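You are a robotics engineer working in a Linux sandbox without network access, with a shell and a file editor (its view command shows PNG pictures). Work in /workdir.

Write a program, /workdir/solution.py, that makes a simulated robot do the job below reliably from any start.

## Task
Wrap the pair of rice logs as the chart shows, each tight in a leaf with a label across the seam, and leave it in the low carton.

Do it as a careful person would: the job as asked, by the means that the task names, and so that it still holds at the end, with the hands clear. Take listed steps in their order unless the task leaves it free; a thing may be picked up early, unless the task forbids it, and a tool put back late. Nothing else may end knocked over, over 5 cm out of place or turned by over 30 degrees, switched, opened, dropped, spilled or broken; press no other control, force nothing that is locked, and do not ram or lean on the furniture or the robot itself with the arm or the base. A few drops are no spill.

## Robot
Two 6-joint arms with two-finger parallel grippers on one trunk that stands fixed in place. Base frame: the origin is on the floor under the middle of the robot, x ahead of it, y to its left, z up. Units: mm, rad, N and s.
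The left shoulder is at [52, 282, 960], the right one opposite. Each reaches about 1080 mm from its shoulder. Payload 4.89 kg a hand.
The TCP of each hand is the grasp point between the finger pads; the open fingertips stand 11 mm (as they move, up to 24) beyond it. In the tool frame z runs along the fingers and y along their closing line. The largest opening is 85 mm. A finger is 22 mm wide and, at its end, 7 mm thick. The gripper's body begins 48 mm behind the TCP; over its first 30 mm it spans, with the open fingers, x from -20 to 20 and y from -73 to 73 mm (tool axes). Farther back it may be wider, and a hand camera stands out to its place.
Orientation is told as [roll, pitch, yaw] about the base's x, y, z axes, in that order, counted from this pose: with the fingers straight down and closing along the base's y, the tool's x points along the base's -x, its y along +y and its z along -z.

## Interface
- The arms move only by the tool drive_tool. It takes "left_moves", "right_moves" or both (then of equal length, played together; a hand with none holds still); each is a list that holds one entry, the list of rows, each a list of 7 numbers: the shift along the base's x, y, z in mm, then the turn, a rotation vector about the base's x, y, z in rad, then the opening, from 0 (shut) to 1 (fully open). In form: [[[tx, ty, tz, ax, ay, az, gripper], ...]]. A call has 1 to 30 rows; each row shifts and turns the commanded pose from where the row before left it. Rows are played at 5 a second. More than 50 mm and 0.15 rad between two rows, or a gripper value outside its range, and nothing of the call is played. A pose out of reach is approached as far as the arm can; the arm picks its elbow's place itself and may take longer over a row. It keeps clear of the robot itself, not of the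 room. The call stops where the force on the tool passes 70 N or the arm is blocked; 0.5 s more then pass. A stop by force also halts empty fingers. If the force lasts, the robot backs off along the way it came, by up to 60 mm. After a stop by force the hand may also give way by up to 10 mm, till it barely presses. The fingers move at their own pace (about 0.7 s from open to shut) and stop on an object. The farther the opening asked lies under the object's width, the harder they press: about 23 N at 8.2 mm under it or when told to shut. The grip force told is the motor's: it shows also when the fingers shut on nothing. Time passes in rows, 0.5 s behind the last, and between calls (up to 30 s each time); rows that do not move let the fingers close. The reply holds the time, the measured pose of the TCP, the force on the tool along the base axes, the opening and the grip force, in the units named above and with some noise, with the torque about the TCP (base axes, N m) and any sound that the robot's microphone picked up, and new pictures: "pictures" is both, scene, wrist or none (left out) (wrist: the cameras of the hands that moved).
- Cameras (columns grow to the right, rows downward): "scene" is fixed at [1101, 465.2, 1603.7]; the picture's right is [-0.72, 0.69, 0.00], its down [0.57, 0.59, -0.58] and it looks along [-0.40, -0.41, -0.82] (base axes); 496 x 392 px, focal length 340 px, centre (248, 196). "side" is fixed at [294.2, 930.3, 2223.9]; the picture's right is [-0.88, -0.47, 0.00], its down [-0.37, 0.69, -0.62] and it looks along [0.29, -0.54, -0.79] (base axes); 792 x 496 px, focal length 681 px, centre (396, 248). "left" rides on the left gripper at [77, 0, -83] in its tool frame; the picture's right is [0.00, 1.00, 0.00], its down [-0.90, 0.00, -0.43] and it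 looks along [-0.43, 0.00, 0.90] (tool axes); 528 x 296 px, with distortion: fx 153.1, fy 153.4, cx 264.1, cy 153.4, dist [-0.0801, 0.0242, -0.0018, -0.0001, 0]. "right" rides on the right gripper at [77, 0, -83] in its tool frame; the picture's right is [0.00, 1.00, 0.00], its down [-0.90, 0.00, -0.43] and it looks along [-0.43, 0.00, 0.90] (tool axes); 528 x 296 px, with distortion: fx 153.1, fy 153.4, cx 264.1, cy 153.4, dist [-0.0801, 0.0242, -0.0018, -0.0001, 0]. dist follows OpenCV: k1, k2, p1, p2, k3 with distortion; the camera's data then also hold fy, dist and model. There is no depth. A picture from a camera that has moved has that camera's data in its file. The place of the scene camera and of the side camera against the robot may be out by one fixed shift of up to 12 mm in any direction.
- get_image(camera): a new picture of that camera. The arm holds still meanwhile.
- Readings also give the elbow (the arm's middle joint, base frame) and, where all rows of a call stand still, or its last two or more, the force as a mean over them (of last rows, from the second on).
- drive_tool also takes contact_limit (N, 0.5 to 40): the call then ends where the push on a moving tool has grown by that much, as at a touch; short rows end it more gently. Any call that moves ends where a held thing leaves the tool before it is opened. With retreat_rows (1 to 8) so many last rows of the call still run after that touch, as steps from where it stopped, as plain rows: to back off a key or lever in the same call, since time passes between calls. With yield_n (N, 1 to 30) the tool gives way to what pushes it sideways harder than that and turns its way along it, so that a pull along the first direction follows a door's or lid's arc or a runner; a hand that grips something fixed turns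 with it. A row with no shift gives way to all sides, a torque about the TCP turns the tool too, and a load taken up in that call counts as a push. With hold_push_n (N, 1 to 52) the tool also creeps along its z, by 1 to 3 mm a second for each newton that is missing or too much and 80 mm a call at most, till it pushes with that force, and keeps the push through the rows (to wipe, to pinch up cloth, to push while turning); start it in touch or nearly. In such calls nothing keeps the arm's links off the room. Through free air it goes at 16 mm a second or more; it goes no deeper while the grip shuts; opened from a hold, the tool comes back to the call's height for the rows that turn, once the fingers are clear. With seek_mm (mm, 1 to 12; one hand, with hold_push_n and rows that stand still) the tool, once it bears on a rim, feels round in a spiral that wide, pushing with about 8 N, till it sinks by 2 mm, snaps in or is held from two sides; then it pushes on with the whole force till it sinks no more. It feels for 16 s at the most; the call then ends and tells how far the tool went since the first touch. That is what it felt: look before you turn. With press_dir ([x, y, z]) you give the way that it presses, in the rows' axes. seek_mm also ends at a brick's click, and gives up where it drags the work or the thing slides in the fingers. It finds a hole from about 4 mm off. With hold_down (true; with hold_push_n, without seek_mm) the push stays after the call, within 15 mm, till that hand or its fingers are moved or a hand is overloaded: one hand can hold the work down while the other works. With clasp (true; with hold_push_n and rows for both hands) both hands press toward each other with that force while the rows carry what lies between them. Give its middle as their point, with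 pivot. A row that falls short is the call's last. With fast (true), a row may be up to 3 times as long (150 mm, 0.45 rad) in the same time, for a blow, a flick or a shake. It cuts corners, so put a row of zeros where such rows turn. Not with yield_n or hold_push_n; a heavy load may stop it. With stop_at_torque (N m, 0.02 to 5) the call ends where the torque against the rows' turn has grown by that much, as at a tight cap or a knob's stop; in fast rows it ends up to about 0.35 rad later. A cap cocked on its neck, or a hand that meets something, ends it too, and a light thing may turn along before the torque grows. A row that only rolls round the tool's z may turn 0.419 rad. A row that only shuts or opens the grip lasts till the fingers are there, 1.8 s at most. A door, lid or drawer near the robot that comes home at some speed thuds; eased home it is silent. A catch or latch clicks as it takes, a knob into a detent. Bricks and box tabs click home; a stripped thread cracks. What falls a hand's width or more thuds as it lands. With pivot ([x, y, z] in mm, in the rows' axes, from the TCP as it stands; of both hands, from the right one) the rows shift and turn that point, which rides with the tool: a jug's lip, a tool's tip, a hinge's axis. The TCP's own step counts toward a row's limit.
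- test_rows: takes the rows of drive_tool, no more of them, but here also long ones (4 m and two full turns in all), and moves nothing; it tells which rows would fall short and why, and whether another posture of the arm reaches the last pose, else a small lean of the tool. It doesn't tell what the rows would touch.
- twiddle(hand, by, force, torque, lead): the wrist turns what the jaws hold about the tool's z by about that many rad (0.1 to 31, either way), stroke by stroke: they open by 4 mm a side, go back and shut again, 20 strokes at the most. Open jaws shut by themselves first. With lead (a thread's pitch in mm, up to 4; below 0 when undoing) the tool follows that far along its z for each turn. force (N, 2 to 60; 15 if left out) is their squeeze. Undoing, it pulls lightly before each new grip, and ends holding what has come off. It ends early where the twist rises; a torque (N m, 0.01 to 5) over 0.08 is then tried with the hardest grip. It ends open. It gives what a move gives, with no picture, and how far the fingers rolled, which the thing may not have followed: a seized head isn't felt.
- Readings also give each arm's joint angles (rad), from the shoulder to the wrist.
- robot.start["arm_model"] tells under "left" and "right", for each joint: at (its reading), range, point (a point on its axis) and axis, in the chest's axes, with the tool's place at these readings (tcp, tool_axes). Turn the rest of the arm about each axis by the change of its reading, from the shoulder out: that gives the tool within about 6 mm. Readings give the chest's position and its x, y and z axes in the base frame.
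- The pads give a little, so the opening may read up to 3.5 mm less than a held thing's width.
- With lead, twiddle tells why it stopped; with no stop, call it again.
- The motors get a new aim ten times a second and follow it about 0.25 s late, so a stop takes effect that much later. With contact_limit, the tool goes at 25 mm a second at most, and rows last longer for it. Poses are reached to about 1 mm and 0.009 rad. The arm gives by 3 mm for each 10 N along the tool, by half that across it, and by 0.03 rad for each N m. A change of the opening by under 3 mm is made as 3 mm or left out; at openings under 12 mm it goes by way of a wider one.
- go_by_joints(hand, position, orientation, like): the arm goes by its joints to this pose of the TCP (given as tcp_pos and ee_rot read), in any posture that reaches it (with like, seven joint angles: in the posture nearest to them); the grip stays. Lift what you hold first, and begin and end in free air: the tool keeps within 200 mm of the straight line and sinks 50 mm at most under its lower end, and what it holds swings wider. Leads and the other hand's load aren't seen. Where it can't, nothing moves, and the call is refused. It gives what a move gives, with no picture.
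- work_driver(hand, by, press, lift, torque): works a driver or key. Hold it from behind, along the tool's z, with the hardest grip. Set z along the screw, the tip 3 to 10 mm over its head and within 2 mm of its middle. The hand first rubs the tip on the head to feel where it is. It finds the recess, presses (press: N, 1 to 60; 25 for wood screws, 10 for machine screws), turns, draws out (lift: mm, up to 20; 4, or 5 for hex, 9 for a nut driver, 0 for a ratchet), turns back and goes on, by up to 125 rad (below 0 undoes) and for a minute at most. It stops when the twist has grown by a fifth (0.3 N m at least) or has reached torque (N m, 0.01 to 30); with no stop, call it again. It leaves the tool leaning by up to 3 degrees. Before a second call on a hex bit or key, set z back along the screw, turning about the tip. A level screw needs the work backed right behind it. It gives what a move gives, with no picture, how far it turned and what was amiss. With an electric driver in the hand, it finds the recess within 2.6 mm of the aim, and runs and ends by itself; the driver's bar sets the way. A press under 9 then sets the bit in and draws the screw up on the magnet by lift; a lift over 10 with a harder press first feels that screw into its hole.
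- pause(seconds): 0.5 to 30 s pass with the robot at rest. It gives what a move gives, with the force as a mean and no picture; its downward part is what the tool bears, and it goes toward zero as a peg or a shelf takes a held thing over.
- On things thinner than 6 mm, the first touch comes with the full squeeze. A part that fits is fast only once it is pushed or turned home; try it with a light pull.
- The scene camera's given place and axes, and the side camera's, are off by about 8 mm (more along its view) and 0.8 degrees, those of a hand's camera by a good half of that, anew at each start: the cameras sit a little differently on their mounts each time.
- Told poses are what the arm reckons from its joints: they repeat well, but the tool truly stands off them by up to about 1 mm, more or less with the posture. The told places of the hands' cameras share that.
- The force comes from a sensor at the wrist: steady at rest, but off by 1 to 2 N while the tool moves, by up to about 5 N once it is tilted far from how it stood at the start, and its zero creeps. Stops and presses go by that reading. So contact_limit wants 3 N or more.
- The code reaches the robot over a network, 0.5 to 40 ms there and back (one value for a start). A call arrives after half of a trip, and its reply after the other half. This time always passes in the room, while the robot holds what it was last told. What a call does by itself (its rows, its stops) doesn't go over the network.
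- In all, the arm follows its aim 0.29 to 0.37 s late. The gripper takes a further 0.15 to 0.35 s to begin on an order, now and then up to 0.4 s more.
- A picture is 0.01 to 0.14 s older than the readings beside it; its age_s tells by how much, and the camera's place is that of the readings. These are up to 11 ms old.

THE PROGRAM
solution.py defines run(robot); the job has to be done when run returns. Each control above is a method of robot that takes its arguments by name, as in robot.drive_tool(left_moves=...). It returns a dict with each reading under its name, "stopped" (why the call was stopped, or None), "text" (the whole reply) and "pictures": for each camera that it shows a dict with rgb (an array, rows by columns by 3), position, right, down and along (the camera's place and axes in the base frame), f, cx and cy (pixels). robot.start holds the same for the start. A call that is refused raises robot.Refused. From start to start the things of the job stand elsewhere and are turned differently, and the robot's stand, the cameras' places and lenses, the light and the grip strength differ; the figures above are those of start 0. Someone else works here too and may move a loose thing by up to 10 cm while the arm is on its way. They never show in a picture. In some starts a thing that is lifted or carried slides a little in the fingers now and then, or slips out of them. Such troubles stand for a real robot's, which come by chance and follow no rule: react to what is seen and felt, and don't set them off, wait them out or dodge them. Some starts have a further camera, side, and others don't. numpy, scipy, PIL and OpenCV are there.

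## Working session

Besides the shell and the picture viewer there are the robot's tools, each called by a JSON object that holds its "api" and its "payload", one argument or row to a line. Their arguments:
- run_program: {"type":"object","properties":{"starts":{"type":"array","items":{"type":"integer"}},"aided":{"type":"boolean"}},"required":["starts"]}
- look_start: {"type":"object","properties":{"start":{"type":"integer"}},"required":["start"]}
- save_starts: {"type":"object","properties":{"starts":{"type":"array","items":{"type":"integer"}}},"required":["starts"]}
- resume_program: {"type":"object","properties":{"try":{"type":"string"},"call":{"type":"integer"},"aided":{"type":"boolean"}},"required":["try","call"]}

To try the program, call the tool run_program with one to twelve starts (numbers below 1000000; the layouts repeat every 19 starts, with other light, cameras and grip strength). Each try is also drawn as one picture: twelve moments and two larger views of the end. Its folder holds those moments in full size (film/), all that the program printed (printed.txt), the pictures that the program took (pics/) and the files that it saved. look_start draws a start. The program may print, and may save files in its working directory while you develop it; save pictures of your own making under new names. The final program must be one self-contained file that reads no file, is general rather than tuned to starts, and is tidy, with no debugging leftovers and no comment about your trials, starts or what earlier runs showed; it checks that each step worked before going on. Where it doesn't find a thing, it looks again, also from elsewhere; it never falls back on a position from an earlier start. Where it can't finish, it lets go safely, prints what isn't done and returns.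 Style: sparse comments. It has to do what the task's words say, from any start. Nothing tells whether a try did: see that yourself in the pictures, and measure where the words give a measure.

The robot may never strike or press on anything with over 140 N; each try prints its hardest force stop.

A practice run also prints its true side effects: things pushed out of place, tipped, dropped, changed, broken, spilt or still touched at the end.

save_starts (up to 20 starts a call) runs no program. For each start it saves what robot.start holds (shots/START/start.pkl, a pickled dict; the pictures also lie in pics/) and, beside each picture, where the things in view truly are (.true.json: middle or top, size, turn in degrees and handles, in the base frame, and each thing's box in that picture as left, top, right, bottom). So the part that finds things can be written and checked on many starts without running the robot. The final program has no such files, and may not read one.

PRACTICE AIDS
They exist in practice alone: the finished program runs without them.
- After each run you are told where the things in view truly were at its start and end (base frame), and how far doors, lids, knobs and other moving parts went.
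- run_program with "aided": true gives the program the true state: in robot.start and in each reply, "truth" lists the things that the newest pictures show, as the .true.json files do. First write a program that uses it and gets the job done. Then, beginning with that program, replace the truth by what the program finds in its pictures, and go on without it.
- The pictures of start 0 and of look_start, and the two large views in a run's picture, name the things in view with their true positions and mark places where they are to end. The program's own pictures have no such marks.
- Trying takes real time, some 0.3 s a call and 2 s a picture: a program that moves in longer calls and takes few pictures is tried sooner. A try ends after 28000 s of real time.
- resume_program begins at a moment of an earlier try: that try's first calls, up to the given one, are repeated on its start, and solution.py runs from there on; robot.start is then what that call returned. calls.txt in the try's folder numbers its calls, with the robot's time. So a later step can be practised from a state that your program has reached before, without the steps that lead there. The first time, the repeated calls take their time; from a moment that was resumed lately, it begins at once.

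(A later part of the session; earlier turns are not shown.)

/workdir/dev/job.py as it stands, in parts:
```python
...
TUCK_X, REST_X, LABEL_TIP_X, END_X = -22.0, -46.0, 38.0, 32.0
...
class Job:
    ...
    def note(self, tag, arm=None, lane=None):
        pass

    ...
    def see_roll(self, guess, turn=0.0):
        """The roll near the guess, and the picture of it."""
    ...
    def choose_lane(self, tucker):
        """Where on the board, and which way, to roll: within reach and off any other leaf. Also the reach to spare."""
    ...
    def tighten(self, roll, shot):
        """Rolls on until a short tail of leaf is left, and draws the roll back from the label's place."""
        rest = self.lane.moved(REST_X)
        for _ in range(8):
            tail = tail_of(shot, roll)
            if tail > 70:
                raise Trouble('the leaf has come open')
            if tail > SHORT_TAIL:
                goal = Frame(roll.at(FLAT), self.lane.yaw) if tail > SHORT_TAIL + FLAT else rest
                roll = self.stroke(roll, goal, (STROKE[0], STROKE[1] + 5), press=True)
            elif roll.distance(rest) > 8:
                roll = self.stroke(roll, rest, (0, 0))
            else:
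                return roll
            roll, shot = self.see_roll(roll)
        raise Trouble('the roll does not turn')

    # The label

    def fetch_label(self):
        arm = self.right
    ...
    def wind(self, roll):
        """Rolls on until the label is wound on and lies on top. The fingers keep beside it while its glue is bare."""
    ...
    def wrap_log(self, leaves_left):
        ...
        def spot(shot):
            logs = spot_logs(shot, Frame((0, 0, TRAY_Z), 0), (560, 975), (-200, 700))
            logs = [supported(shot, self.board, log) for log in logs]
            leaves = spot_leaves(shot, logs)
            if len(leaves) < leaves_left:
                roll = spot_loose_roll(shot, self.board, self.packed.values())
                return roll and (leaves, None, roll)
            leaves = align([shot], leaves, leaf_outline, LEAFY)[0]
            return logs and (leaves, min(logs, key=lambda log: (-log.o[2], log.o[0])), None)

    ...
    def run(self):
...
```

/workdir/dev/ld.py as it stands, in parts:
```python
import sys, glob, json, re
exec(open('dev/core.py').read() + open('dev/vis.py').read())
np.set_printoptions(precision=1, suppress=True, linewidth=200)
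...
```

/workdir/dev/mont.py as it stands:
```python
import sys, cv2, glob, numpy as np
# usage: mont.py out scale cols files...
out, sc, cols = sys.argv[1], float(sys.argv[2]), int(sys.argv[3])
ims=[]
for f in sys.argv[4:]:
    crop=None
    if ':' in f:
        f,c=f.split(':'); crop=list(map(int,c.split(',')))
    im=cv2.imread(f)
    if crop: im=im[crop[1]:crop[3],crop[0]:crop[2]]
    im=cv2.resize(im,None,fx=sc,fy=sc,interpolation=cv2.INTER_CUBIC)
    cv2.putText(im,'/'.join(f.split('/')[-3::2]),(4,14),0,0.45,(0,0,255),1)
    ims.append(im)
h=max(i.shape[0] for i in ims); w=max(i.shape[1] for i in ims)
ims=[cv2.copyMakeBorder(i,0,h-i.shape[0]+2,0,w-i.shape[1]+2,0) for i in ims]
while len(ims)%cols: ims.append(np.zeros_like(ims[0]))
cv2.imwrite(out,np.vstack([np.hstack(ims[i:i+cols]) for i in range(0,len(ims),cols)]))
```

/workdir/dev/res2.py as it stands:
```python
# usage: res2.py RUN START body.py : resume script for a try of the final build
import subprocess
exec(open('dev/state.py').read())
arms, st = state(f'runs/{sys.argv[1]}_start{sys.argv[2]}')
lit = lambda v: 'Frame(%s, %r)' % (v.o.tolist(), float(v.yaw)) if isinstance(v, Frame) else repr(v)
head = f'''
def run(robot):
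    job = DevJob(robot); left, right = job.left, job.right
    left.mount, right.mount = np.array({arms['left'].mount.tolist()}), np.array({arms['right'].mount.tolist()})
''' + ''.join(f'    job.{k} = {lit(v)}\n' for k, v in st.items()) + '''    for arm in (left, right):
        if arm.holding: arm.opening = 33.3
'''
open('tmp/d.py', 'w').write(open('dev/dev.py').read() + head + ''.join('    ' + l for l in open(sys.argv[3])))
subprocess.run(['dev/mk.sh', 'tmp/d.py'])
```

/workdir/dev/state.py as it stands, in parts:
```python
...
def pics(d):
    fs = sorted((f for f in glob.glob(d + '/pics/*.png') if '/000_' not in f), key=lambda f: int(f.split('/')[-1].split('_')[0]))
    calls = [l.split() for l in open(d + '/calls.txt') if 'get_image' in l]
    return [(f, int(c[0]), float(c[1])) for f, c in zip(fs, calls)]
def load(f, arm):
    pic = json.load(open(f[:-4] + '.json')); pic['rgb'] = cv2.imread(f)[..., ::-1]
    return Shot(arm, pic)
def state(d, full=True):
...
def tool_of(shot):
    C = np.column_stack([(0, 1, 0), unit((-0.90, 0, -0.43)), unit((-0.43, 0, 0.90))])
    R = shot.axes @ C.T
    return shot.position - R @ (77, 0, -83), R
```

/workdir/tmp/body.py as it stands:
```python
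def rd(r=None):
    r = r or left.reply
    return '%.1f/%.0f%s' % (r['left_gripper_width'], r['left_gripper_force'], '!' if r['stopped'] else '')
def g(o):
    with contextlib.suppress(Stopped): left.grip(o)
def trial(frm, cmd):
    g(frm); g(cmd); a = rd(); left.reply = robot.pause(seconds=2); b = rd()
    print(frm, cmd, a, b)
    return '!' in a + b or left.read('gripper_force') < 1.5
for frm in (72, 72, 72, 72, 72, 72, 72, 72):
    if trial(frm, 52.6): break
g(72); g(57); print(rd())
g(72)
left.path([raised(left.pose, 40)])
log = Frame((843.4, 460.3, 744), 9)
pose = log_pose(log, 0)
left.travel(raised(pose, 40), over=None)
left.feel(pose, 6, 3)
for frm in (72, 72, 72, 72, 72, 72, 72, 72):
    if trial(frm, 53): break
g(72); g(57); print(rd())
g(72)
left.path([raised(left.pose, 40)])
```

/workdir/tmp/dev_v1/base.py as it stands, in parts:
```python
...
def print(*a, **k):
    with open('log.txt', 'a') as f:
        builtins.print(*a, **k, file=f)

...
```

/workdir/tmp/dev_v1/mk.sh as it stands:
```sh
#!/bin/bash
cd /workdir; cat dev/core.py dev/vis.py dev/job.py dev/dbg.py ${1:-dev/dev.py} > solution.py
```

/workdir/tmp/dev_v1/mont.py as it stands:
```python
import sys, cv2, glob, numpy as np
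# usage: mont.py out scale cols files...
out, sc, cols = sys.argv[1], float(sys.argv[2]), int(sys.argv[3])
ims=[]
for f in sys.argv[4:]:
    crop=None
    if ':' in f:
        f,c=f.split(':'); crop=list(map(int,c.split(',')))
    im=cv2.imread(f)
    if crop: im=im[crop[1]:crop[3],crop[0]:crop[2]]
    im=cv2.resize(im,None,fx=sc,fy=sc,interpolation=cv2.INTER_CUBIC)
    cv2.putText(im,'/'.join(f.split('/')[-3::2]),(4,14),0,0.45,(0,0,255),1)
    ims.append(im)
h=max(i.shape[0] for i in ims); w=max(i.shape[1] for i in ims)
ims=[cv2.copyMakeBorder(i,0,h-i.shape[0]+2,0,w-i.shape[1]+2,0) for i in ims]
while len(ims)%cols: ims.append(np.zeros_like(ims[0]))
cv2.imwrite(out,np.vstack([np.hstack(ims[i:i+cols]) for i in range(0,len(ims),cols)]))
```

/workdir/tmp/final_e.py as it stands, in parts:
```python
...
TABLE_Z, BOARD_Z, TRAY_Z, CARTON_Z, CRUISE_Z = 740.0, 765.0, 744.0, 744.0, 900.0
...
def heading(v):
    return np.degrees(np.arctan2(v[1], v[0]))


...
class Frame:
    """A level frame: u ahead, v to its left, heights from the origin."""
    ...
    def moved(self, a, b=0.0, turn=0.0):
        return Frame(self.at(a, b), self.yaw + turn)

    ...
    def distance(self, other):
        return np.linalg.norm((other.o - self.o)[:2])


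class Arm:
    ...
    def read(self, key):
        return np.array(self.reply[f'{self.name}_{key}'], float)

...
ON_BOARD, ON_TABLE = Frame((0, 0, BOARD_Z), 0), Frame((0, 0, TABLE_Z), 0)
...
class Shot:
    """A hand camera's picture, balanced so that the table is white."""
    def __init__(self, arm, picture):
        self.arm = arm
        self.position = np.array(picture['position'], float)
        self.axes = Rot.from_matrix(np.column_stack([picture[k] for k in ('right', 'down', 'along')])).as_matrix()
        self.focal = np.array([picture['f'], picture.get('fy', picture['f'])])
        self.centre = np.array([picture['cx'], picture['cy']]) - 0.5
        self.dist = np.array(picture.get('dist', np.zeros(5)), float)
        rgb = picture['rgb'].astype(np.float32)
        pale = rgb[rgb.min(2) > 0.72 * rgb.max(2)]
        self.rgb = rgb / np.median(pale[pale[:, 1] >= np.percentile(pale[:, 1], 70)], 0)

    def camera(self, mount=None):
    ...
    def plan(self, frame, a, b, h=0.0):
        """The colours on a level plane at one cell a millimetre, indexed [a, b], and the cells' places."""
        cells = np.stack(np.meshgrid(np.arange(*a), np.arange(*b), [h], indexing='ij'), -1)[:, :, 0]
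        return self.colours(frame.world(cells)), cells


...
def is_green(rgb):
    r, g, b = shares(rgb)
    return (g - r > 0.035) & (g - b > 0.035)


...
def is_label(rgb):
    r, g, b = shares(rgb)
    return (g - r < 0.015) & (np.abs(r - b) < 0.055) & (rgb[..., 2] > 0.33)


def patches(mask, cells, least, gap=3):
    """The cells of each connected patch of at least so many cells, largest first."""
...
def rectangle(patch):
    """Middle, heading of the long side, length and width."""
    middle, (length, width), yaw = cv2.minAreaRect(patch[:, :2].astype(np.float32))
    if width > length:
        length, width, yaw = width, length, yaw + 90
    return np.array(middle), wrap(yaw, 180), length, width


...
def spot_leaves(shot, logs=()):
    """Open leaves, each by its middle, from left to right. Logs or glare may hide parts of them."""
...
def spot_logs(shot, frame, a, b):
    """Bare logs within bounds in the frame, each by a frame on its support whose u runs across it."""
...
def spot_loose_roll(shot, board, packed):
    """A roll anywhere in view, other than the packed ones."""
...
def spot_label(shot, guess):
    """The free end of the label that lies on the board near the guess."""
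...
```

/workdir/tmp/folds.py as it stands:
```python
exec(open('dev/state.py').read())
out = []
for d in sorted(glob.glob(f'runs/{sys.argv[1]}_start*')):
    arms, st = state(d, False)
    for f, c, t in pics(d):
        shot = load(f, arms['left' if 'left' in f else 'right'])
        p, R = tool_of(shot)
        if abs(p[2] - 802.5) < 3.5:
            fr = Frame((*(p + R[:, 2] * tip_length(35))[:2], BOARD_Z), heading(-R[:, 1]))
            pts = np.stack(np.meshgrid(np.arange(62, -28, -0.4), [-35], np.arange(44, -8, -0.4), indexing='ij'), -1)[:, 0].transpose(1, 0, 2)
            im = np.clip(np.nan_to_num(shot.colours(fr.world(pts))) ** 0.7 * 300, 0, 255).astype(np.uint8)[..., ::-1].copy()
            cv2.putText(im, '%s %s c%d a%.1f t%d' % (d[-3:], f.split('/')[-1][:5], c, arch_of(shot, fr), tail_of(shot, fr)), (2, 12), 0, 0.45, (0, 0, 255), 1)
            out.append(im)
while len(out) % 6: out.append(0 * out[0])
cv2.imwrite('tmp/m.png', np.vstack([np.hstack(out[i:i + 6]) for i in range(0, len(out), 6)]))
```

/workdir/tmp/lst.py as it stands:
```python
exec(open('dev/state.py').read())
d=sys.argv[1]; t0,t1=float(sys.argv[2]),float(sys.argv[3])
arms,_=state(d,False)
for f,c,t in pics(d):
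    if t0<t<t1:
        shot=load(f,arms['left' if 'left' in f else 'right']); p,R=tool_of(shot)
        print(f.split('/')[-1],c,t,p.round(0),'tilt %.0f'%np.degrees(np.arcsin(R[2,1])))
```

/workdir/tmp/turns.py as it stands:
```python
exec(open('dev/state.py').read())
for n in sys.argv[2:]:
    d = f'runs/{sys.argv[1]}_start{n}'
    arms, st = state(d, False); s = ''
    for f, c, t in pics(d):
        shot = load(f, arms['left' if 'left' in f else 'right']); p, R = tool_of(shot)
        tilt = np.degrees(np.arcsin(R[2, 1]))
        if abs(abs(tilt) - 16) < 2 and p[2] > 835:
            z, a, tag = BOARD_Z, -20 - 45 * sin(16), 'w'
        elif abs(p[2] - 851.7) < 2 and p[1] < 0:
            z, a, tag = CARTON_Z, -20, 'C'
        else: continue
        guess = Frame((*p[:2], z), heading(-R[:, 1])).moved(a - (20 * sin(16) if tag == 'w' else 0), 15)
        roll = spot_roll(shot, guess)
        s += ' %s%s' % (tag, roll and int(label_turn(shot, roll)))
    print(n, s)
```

View /workdir/tmp/m.png

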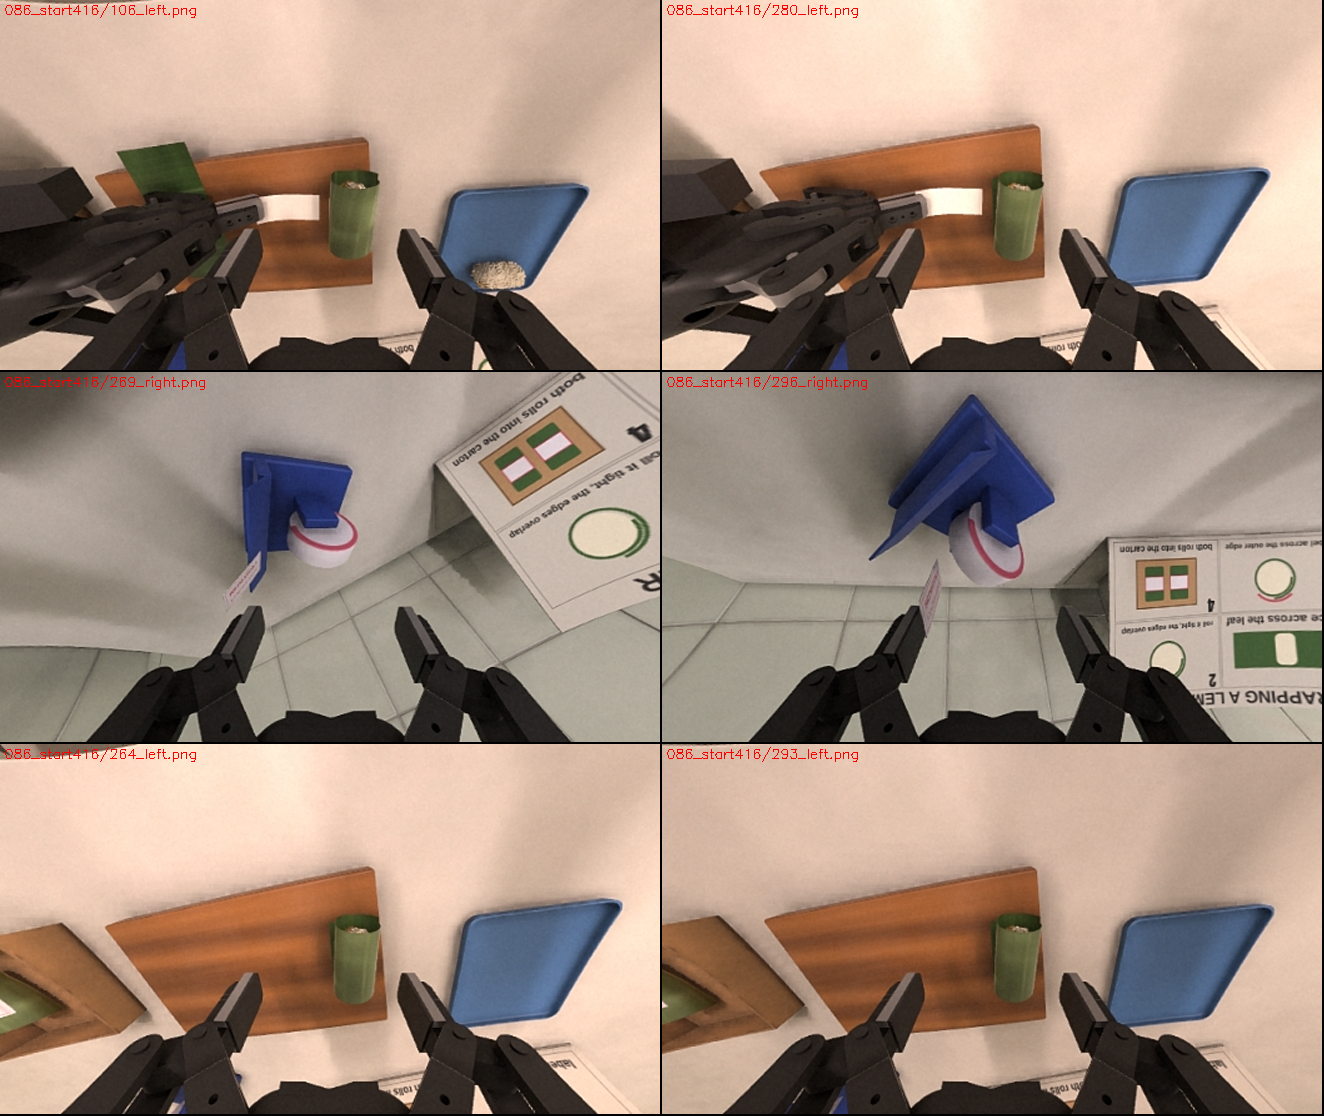

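```bash
cd /workdir && python3 - <<'E'
import cv2, numpy as np
for n,(x,y) in (('106',(240,166)),('280',(240,161))):
    im=cv2.imread(f'runs/086_start416/pics/{n}_left.png')[...,::-1]
    print(n,'label',im[y-3:y+3,x-8:x+8].reshape(-1,3).mean(0),'table',im[40:60,200:300].reshape(-1,3).mean(0),'board',im[125:135,230:260].reshape(-1,3).mean(0))
E
python3 tmp/folds.py 086
```

```text
106 label [254.35416667 226.32291667 204.3125    ] table [237.8205 204.633  184.432 ] board [169.68       100.01666667  58.58      ]
280 label [254.55208333 253.86458333 231.52083333] table [253.4305 227.647  205.083 ] board [190.95333333 113.83666667  68.60333333]
```

View /workdir/tmp/m.png

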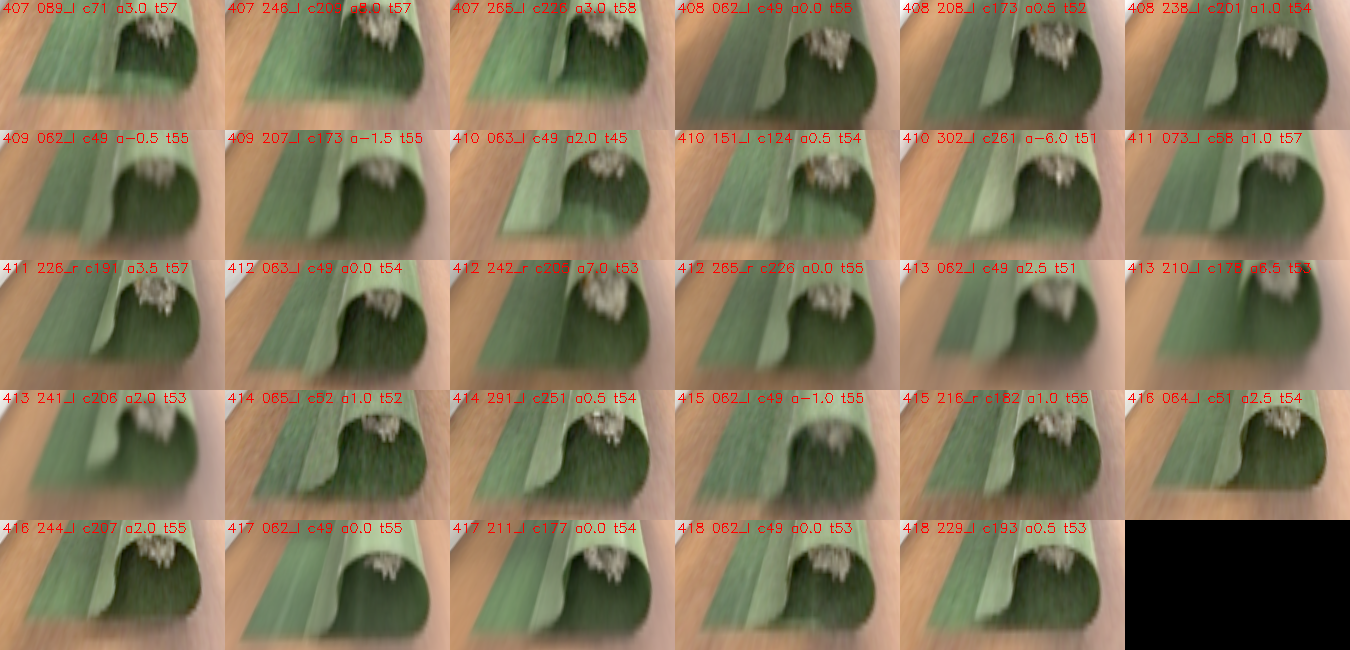

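```bash
cd /workdir && python3 tmp/lst.py runs/086_start410 60 215; python3 tmp/turns.py 086 414 416 407; for r in 049 055; do grep -c "fold is slack" runs/${r}_start*/printed.txt runs/${r}_start*/log.txt 2>/dev/null | grep -v ":0"; done
```

```text
052_left.png 41 72.7 [831. 184. 865.] tilt -0
063_left.png 49 91.9 [837. 182. 801.] tilt 0
071_left.png 56 101.1 [ 828.  236. 1035.] tilt 0
074_left.png 58 103.5 [768. 193. 848.] tilt 0
081_left.png 64 109.3 [ 829.  236. 1034.] tilt -0
083_left.png 66 111.7 [768. 194. 847.] tilt 0
090_left.png 72 117.6 [ 828.  235. 1035.] tilt 0
092_left.png 74 120.0 [769. 194. 847.] tilt 0
099_left.png 80 125.7 [ 828.  236. 1035.] tilt -0
101_left.png 82 128.0 [767. 192. 847.] tilt 0
108_left.png 88 133.7 [ 828.  236. 1035.] tilt 0
110_left.png 90 136.0 [768. 193. 847.] tilt 0
117_left.png 96 141.9 [ 828.  236. 1034.] tilt -0
125_left.png 103 152.6 [831. 189. 864.] tilt 0
128_left.png 105 156.0 [845. 183. 871.] tilt -0
141_left.png 116 172.5 [825. 189. 865.] tilt 0
151_left.png 124 191.3 [833. 187. 801.] tilt 0
414  wNone w180 w180 w180 w180 w180 w180 w180 w180 w180 w180 w180 w180 w-33 w-20 w0 C0 w180 w180 w180 w-111 w-16 w0 C0 C0
416  w180 w180 w180 w180 w180 w-57 w-44 w-24 w0 C0 wNone wNone wNone wNone wNone wNone wNone wNone
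407  w180 w180 w180 w180 w-59 w-14 w0 C0 w180 w180 w180 w-81 w-42 w0 C0 C0
runs/049_start351/log.txt:1
runs/049_start358/log.txt:1
runs/055_start362/printed.txt:1
runs/055_start378/printed.txt:1
```

```bash
cd /workdir && P=runs/086_start410/pics && python3 dev/mont.py tmp/m.png 1.25 2 $P/052_left.png $P/071_left.png $P/074_left.png $P/117_left.png $P/125_left.png $P/141_left.png && python3 tmp/lst.py runs/086_start414 100 345
```

```text
077_left.png 61 111.1 [822. 293. 847.] tilt 0
088_left.png 70 123.9 [821. 322. 847.] tilt -0
092_right.png 73 129.1 [938. -53. 901.] tilt 3
104_left.png 83 150.6 [820. 326. 847.] tilt -0
125_left.png 100 183.4 [826. 267. 845.] tilt 16
134_left.png 108 196.0 [824. 252. 845.] tilt 16
143_left.png 116 208.1 [823. 238. 845.] tilt 16
152_left.png 124 221.8 [824. 231. 845.] tilt 16
161_left.png 132 233.4 [824. 227. 844.] tilt 16
170_left.png 140 245.0 [824. 227. 845.] tilt 16
179_left.png 148 256.6 [824. 226. 844.] tilt 16
188_left.png 156 268.3 [824. 226. 845.] tilt 16
196_left.png 164 280.2 [824. 226. 844.] tilt 16
205_left.png 172 292.0 [824. 226. 844.] tilt 16
214_left.png 180 304.1 [824. 226. 845.] tilt 16
223_left.png 188 316.5 [825. 226. 845.] tilt 16
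236_left.png 200 332.6 [ 815.  339. 1035.] tilt 0
238_left.png 202 334.8 [819. 254. 846.] tilt -0
240_left.png 204 336.1 [820. 236. 845.] tilt 16
242_left.png 206 338.5 [819. 210. 832.] tilt 40
```

View /workdir/tmp/m.png

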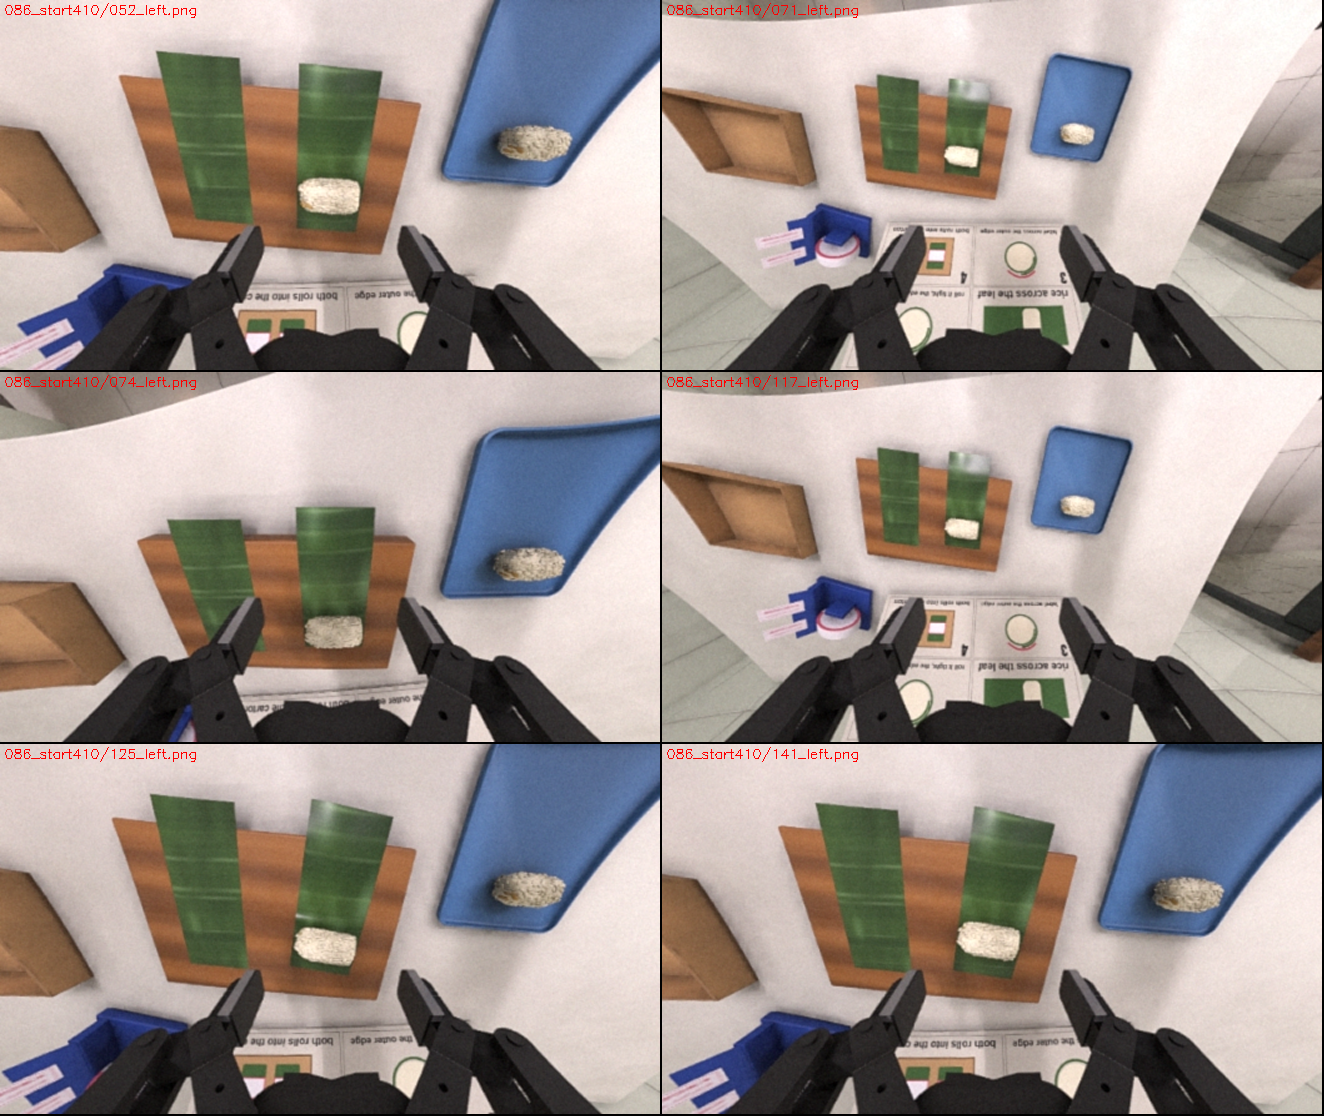

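```bash
cd /workdir && P=runs/086_start414/pics && python3 dev/mont.py tmp/m.png 1.9 4 $(for n in 077 088 104 125 134 143 152 161 170 179 188 196 205 214 223 240; do echo $P/${n}_left.png:170,90,350,230; done) && grep -n "" runs/086_start414/calls.txt | sed -n 124,142p
```

```text
124:124 221.8 s get_image
125:125 223.8 s drive_tool
126:126 226.1 s drive_tool
127:127 227.3 s drive_tool
128:128 229.4 s drive_tool
129:129 230.6 s drive_tool
130:130 231.9 s drive_tool
131:131 233.4 s drive_tool
132:132 233.4 s get_image
133:133 235.4 s drive_tool
134:134 237.6 s drive_tool
135:135 238.9 s drive_tool
136:136 240.9 s drive_tool
137:137 242.2 s drive_tool
138:138 243.5 s drive_tool
139:139 245.0 s drive_tool
140:140 245.0 s get_image
141:141 247.0 s drive_tool
142:142 249.2 s drive_tool
```

View /workdir/tmp/m.png

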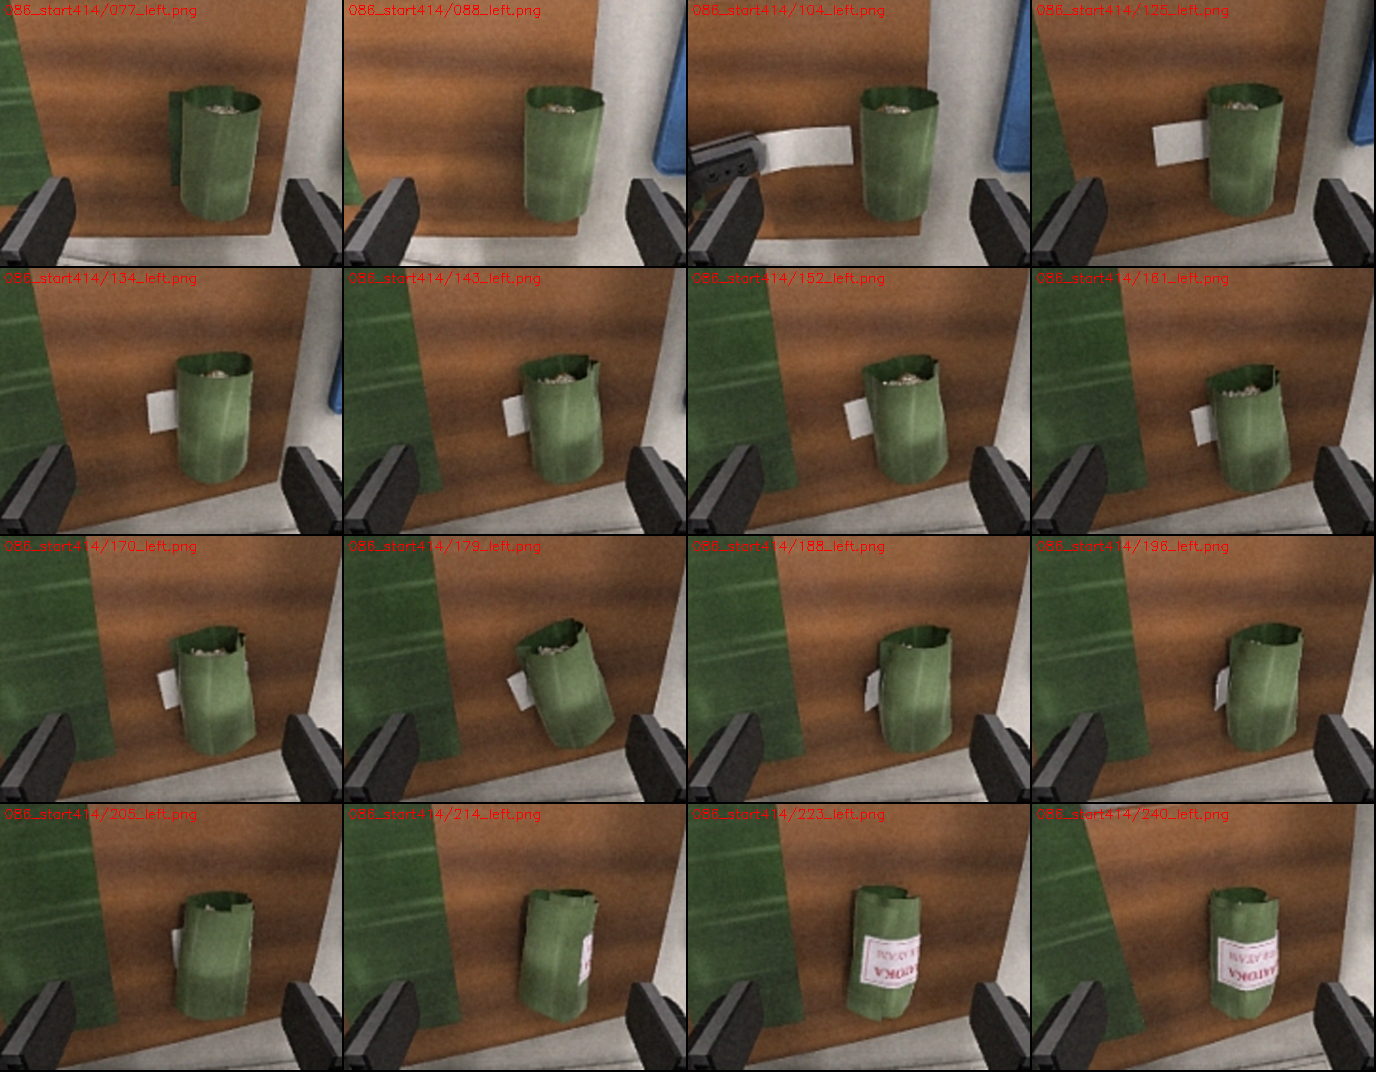

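```bash
cd /workdir && python3 - <<'E'
s=open('dev/vis.py').read()
s=s.replace("""        self.rgb = rgb / np.median(pale[pale[:, 1] >= np.percentile(pale[:, 1], 70)], 0)
""","""        balanced = rgb / np.median(pale[pale[:, 1] >= np.percentile(pale[:, 1], 70)], 0)
        # A clipped channel would tint what is white.
        self.rgb = np.where(rgb >= 250, balanced.max(2, keepdims=True), balanced)
""")
s=s.replace("""    return (g - r < 0.015) & (np.abs(r - b) < 0.055) & (rgb[..., 2] > 0.33)
""","""    return (g - r < 0.015) & (np.abs(r - b) < 0.055) & (rgb[..., 2] > 0.33) | (rgb[..., 2] > 0.8)
""")
open('dev/vis.py','w').write(s)
s=open('dev/job.py').read()
s=s.replace("""        roll, shot = self.see_roll(roll)
        label = spot_label(shot, lane.moved(LABEL_TIP_X - 55))
        self.note('laid', label, shot)
        if label is None:
            self.skew = None
""","""        for turn in (0, -12):
            roll, shot = self.see_roll(roll, turn)
            label = spot_label(shot, lane.moved(LABEL_TIP_X - 55))
            self.note('laid', label, shot)
            if label:
                break
        else:
            self.skew = None
""")
s=s.replace("""                roll = spot_loose_roll(shot, self.board, self.packed.values())
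                return roll and (leaves, None, roll)
""","""                roll = len(logs) < leaves_left and spot_loose_roll(shot, self.board, self.packed.values())
                return roll and (leaves, None, roll)
""")
open('dev/job.py','w').write(s)
E
cat dev/ld.py; cat > tmp/reg.py <<'E'
exec(open('dev/state.py').read())
old={}; exec(open('tmp/final_e.py').read(), old)
def both(f,arm):
    pic=json.load(open(f[:-4]+'.json')); pic['rgb']=cv2.imread(f)[...,::-1]
    return old['Shot'](arm,pic), Shot(arm,pic), (pic['rgb']>=250).any(2).mean()
for d in sorted(sum((glob.glob(f'runs/{r}_start*') for r in sys.argv[1:]),[])):
    arms,_=state(d,False); P=pics(d); s=''
    for i,(f,c,t) in enumerate(P):
        if 'left' not in f: continue
        o,n,clip=both(f,arms['left']); p,R=tool_of(n)
        if i>8 and abs(p[2]-1035)<3:
            r=[]
            for ns,sh in ((old,o),(globals(),n)):
                logs=ns['spot_logs'](sh,Frame((0,0,TRAY_Z),0),(560,975),(-200,700)); r.append((len(logs),len(ns['spot_leaves'](sh,logs))))
            s+=' S%d%d'%r[1]+('' if r[0]==r[1] else '(was %d%d)'%r[0])
        elif abs(p[2]-847)<2.5 and abs(R[2,1])<.03 and 'right' in P[i-1][0] and i>12:
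            fr=Frame((*p[:2],BOARD_Z),heading(-R[:,1])).moved(-20,15); r=[]
            for ns,sh in ((old,o),(globals(),n)):
                r.append(ns['spot_label'](sh,fr.moved(29)))
            s+=' L%s%s'%('+' if r[0] else '-','+' if r[1] else '-')+(' %.1f'%r[0].distance(r[1]) if all(r) else '')+' (%.2f %.2f clip %.2f)'%(*spot_label.fit,clip)
    print(d[5:],s)
E
timeout 570 python3 tmp/reg.py 086 055
```

```text
import sys, glob, json, re
exec(open('dev/core.py').read() + open('dev/vis.py').read())
np.set_printoptions(precision=1, suppress=True, linewidth=200)
class A: pass
def shots(d, tags=None):
    fs = sorted((f for f in glob.glob(d + '/pics/*.png') if '/000_' not in f), key=lambda f: int(f.split('/')[-1].split('_')[0]))
    for l, f in zip(open(d + '/shots.txt'), fs):
        s = json.loads(l)
        if tags and s[0] not in tags: continue
        pic = json.load(open(f[:-4] + '.json')); pic['rgb'] = cv2.imread(f)[..., ::-1]
        arm = A(); arm.mount = np.array(s[2])
        yield f, s, Shot(arm, pic)
055_start361  S22 L++ 0.0 (1.00 1.00 clip 0.00) S11 S10 L++ 0.0 (1.00 1.00 clip 0.00)
055_start362  S22 L-- (0.00 0.14 clip 0.00) L++ 0.0 (1.00 1.00 clip 0.00) S11 S10 L-- (0.00 0.21 clip 0.00) L++ 0.0 (1.00 1.00 clip 0.00)
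055_start363  S22 L++ 0.0 (1.00 1.00 clip 0.00) S11 S11 L-- (0.00 0.18 clip 0.00) L++ 0.0 (1.00 1.00 clip 0.00)
055_start364  S22 L++ 0.0 (1.00 1.00 clip 0.00) S11 S10 S11 S11 S11 S11 S11 S11 S11
055_start367  S22 L++ 0.0 (1.00 1.00 clip 0.00) S11 L-- (0.00 0.18 clip 0.00) L++ 0.0 (1.00 1.00 clip 0.00)
055_start368  S22 S21 L++ 0.0 (1.00 1.00 clip 0.00) S11 L++ 0.0 (1.00 1.00 clip 0.00)
055_start371  S22 L++ 0.0 (1.00 1.00 clip 0.00) S11 L++ 0.0 (1.00 1.00 clip 0.00)
055_start373  S22 L++ 0.0 (1.00 1.00 clip 0.00) S11 L-- (0.00 0.18 clip 0.00) L++ 0.0 (1.00 1.00 clip 0.00)
055_start375  S22 L++ 0.0 (1.00 1.00 clip 0.01) S11 L++ 0.0 (1.00 1.00 clip 0.00)
055_start376  S22 L++ 0.0 (1.00 1.00 clip 0.00) S11 L++ 0.0 (1.00 1.00 clip 0.00)
055_start378  S22 L++ 0.0 (1.00 1.00 clip 0.00) S11 S10 S10 S10 S10 S10 S10 S10 S10
055_start379  S22 L++ 0.0 (1.00 1.00 clip 0.00) S11 L++ 0.0 (1.00 1.00 clip 0.00)
086_start407  S22 S22 L++ 0.0 (1.00 1.00 clip 0.00) S11 S11 L++ 0.0 (1.00 1.00 clip 0.00)
086_start408  S22 L++ 0.0 (1.00 1.00 clip 0.00) S11 S10 L++ 0.0 (1.00 1.00 clip 0.01)
086_start409  S22 L++ 0.0 (1.00 1.00 clip 0.00) S11 L++ 0.0 (1.00 1.00 clip 0.00)
086_start410  S22 S21(was 11) S21(was 11) S21(was 11) S21(was 11) S21(was 11) S21 L++ 0.0 (1.00 1.00 clip 0.13) S11 L++ 0.0 (1.00 1.00 clip 0.05)
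086_start411  S22 L++ 0.0 (1.00 1.00 clip 0.00) S11 L-- (0.00 0.11 clip 0.00) L++ 0.0 (1.00 1.00 clip 0.05)
086_start412  S22 L++ 0.0 (1.00 1.00 clip 0.00) S11 S10 L-- (0.00 0.04 clip 0.00) L++ 0.0 (1.00 1.00 clip 0.00)
086_start413  S22 L++ 0.0 (1.00 1.00 clip 0.00) S11 S10 L++ 0.0 (1.00 1.00 clip 0.00)
086_start414  S22 L++ 0.0 (1.00 1.00 clip 0.00) S11 S11 L++ 0.0 (1.00 1.00 clip 0.00)
086_start415  S22 L++ 0.0 (1.00 1.00 clip 0.00) S11 L-- (0.00 0.04 clip 0.00) L++ 0.0 (1.00 1.00 clip 0.00)
086_start416  S22 L++ 0.0 (1.00 1.00 clip 0.01) S11 L-+ (1.00 1.00 clip 0.29) S00 S00 S00 S00 S00 S00 S00 S00
086_start417  S22 L++ 0.0 (1.00 1.00 clip 0.01) S11 L++ 0.0 (1.00 1.00 clip 0.00)
086_start418  S22 L++ 0.0 (1.00 1.00 clip 0.00) S11 L++ 0.0 (1.00 1.00 clip 0.00)
```

```bash
cd /workdir && cat > tmp/s10.py <<'E'
exec(open('dev/state.py').read())
out=[]
for d in ['086_start408','086_start412','086_start413','055_start361','055_start362','055_start368','055_start364','055_start378']:
    d='runs/'+d
    arms,_=state(d,False); P=pics(d); done=False
    for i,(f,c,t) in enumerate(P):
        if 'left' not in f or done: continue
        sh=load(f,arms['left']); p,R=tool_of(sh)
        if i>8 and abs(p[2]-1035)<3:
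            logs=spot_logs(sh,Frame((0,0,TRAY_Z),0),(560,975),(-200,700)); lv=spot_leaves(sh,logs)
            if len(lv)<len(logs):
                done=True
                rgb,cells=sh.plan(ON_BOARD,(600,1050),(-350,500))
                print(d,f[-12:],[(np.round(rectangle(q)[2:]),len(q)) for q in patches(is_green(rgb),cells,1500,25)], [np.round(l.o) for l in logs], 'next', [(P[j][0][-12:],tool_of(load(P[j][0],arms['left']))[0].round()) for j in (i+1,i+2)])
                out.append(f+':150,20,400,200')
import subprocess; subprocess.run(['python3','dev/mont.py','tmp/m.png','1.5','4']+out)
E
python3 tmp/s10.py
```

```text
runs/086_start408 215_left.png [(array([99., 66.]), 6105)] [array([862., 131., 744.])] next [('218_left.png', array([857., 141., 870.])), ('229_left.png', array([847., 142., 865.]))]
runs/086_start412 250_left.png [(array([93., 64.]), 5921)] [array([827., -75., 744.])] next [('252_left.png', array([808., -63., 865.])), ('56_right.png', array([813., -65., 865.]))]
runs/086_start413 218_left.png [(array([95., 63.]), 5551)] [array([846., -17., 744.])] next [('220_left.png', array([839.,  -7., 870.])), ('232_left.png', array([832., -15., 864.]))]
runs/055_start361 212_left.png [(array([100.,  65.]), 6295)] [array([822., -10., 744.])] next [('214_left.png', array([816.,   3., 860.])), ('226_left.png', array([804.,  -3., 864.]))]
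runs/055_start362 224_left.png [(array([100.,  66.]), 6252)] [array([ 871., -133.,  744.])] next [('226_left.png', array([ 861., -120.,  861.])), ('238_left.png', array([ 835., -114.,  862.]))]
runs/055_start368 070_left.png [(array([162.,  67.]), 10375), (array([100.,  66.]), 6237)] [array([839., 188., 744.]), array([801., 406., 744.])] next [('072_left.png', array([825., 191., 864.])), ('083_left.png', array([834., 190., 802.]))]
runs/055_start364 282_left.png [(array([81., 69.]), 5036)] [array([802., 215., 744.])] next [('290_left.png', array([831., 238., 864.])), ('297_left.png', array([832., 239., 865.]))]
runs/055_start378 228_left.png [(array([76., 68.]), 4878), (array([61., 33.]), 1859)] [array([802., 170., 744.])] next [('237_left.png', array([813., 147., 865.])), ('244_left.png', array([813., 147., 864.]))]
```

View /workdir/tmp/m.png

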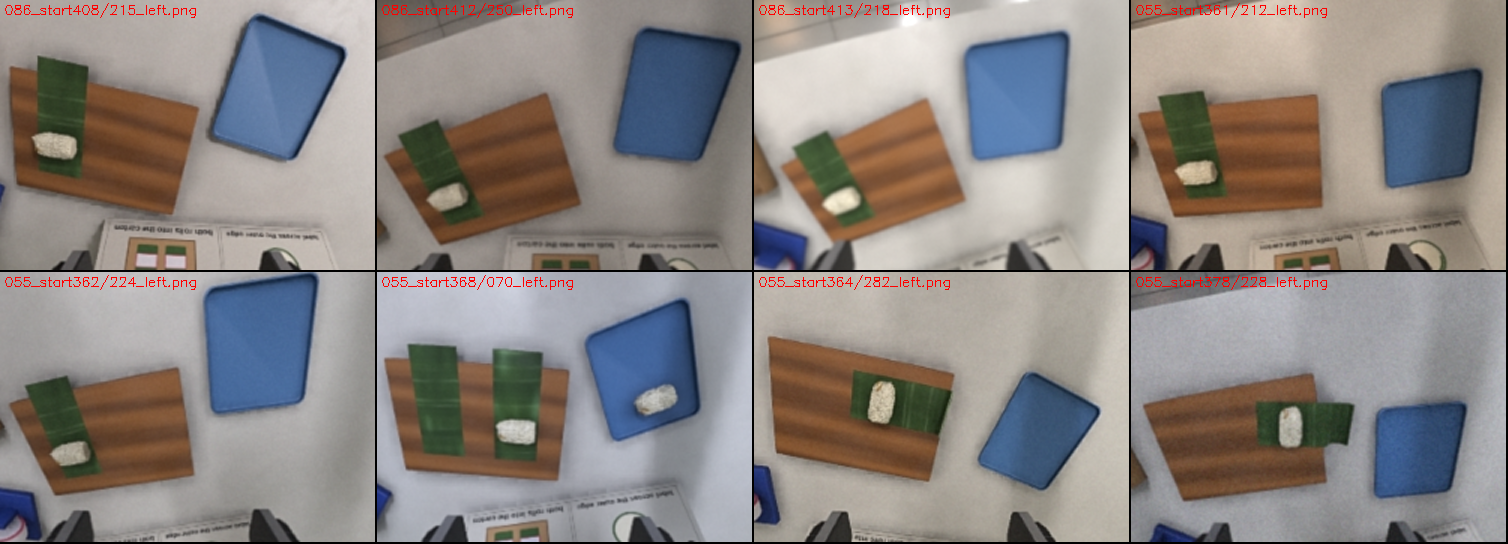

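```bash
cd /workdir && cat > tmp/b.py <<'E'
job.spare_leaves = [Frame((815, 167, 765), 3)]
job.labels = [27.0, -27.0]
job.lane = job.choose_lane(left)[0]
print(job.lane.o, job.lane.yaw)
job.labelled = True
turn0 = job.turn
def turn(a, b, t):
    turn0(a, b, t); job.note('hung', left, job.lane)
job.turn = turn
roll = job.wind(job.lane.moved(-6))
E
python3 dev/res2.py 086 414 tmp/b.py && grep -n "" runs/086_start414/calls.txt | sed -n 97,101p
```

```text
97:97 180.0 s drive_tool
98:98 181.5 s drive_tool
99:99 183.4 s drive_tool
100:100 183.4 s get_image
101:101 185.5 s drive_tool
```

{"api": "resume_program", "payload": {
  "try": "086_start414",
  "call": 99,
  "aided": true
}}

```text
start 414: the program ran to its end; ended at 323 s after 103 calls; force stops 0; side effects: none; picture: runs/087_start414/film.png
truly, at the start (base frame, mm): low carton top [761.0, -61.0, 744.0], turned -87.0 degrees; long banana leaf middle [809.0, 287.0, 765.0], its own corners [[889.0, 327.0, 765.0], [724.0, 318.0, 765.0], [728.0, 248.0, 765.0], [893.0, 257.0, 765.0]], 100% lying open; long banana leaf middle [815.0, 167.0, 765.0], its own corners [[895.0, 207.0, 765.0], [731.0, 198.0, 765.0], [734.0, 128.0, 765.0], [899.0, 137.0, 765.0]], 100% lying open; sticky rice log middle [750.0, 493.0, 760.0], turned 2.0 degrees; sticky rice log middle [820.0, 495.0, 760.0], turned 2.0 degrees; sticky label middle [886.0, -100.0, 834.0], its own corners [[863.0, -108.0, 858.0], [886.0, -124.0, 858.0], [908.0, -93.0, 809.0], [885.0, -77.0, 809.0]], 73% lying open; sticky label middle [930.0, -131.0, 834.0], its own corners [[908.0, -138.0, 858.0], [931.0, -154.0, 858.0], [952.0, -124.0, 809.0], [929.0, -108.0, 809.0]], 73% lying open; small blue tray middle [785.0, 494.0,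 745.0], turned -88.0 degrees; low carton middle [761.0, -61.0, 760.0], turned -87.0 degrees; wrapping board middle [839.0, 229.0, 752.0], turned -87.0 degrees
truly, at the end (base frame, mm): low carton top [761.0, -61.0, 744.0], turned -87.0 degrees; long banana leaf middle [832.0, 255.0, 784.0], its own corners [[867.0, 246.0, 803.0], [865.0, 246.0, 770.0], [795.0, 249.0, 768.0], [797.0, 248.0, 800.0]], 28% lying open; long banana leaf middle [815.0, 167.0, 765.0], its own corners [[895.0, 207.0, 765.0], [731.0, 198.0, 765.0], [734.0, 128.0, 765.0], [899.0, 137.0, 765.0]], 100% lying open; sticky rice log middle [832.0, 260.0, 783.0], turned -88.0 degrees; sticky rice log middle [820.0, 495.0, 760.0], turned 2.0 degrees; sticky label middle [831.0, 261.0, 796.0], its own corners [[847.0, 279.0, 782.0], [819.0, 279.0, 780.0], [816.0, 239.0, 788.0], [844.0, 238.0, 789.0]], 77% lying open; sticky label middle [930.0, -131.0, 834.0], its own corners [[908.0, -138.0, 858.0], [931.0, -154.0, 858.0], [952.0, -124.0, 809.0], [929.0, -108.0, 809.0]], 73% lying open; wrapping board middle [839.0, 229.0, 752.0], turned -87.0 degrees; low carton middle [761.0, -61.0, 760.0], turned -87.0 degrees; label holder middle [947.0, -59.0, 791.0], turned -35.0 degrees; small blue tray middle [785.0, 494.0, 745.0], turned -88.0 degrees; wrapping chart middle [1110.0, 363.0, 873.0], turned -101.0 degrees
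```

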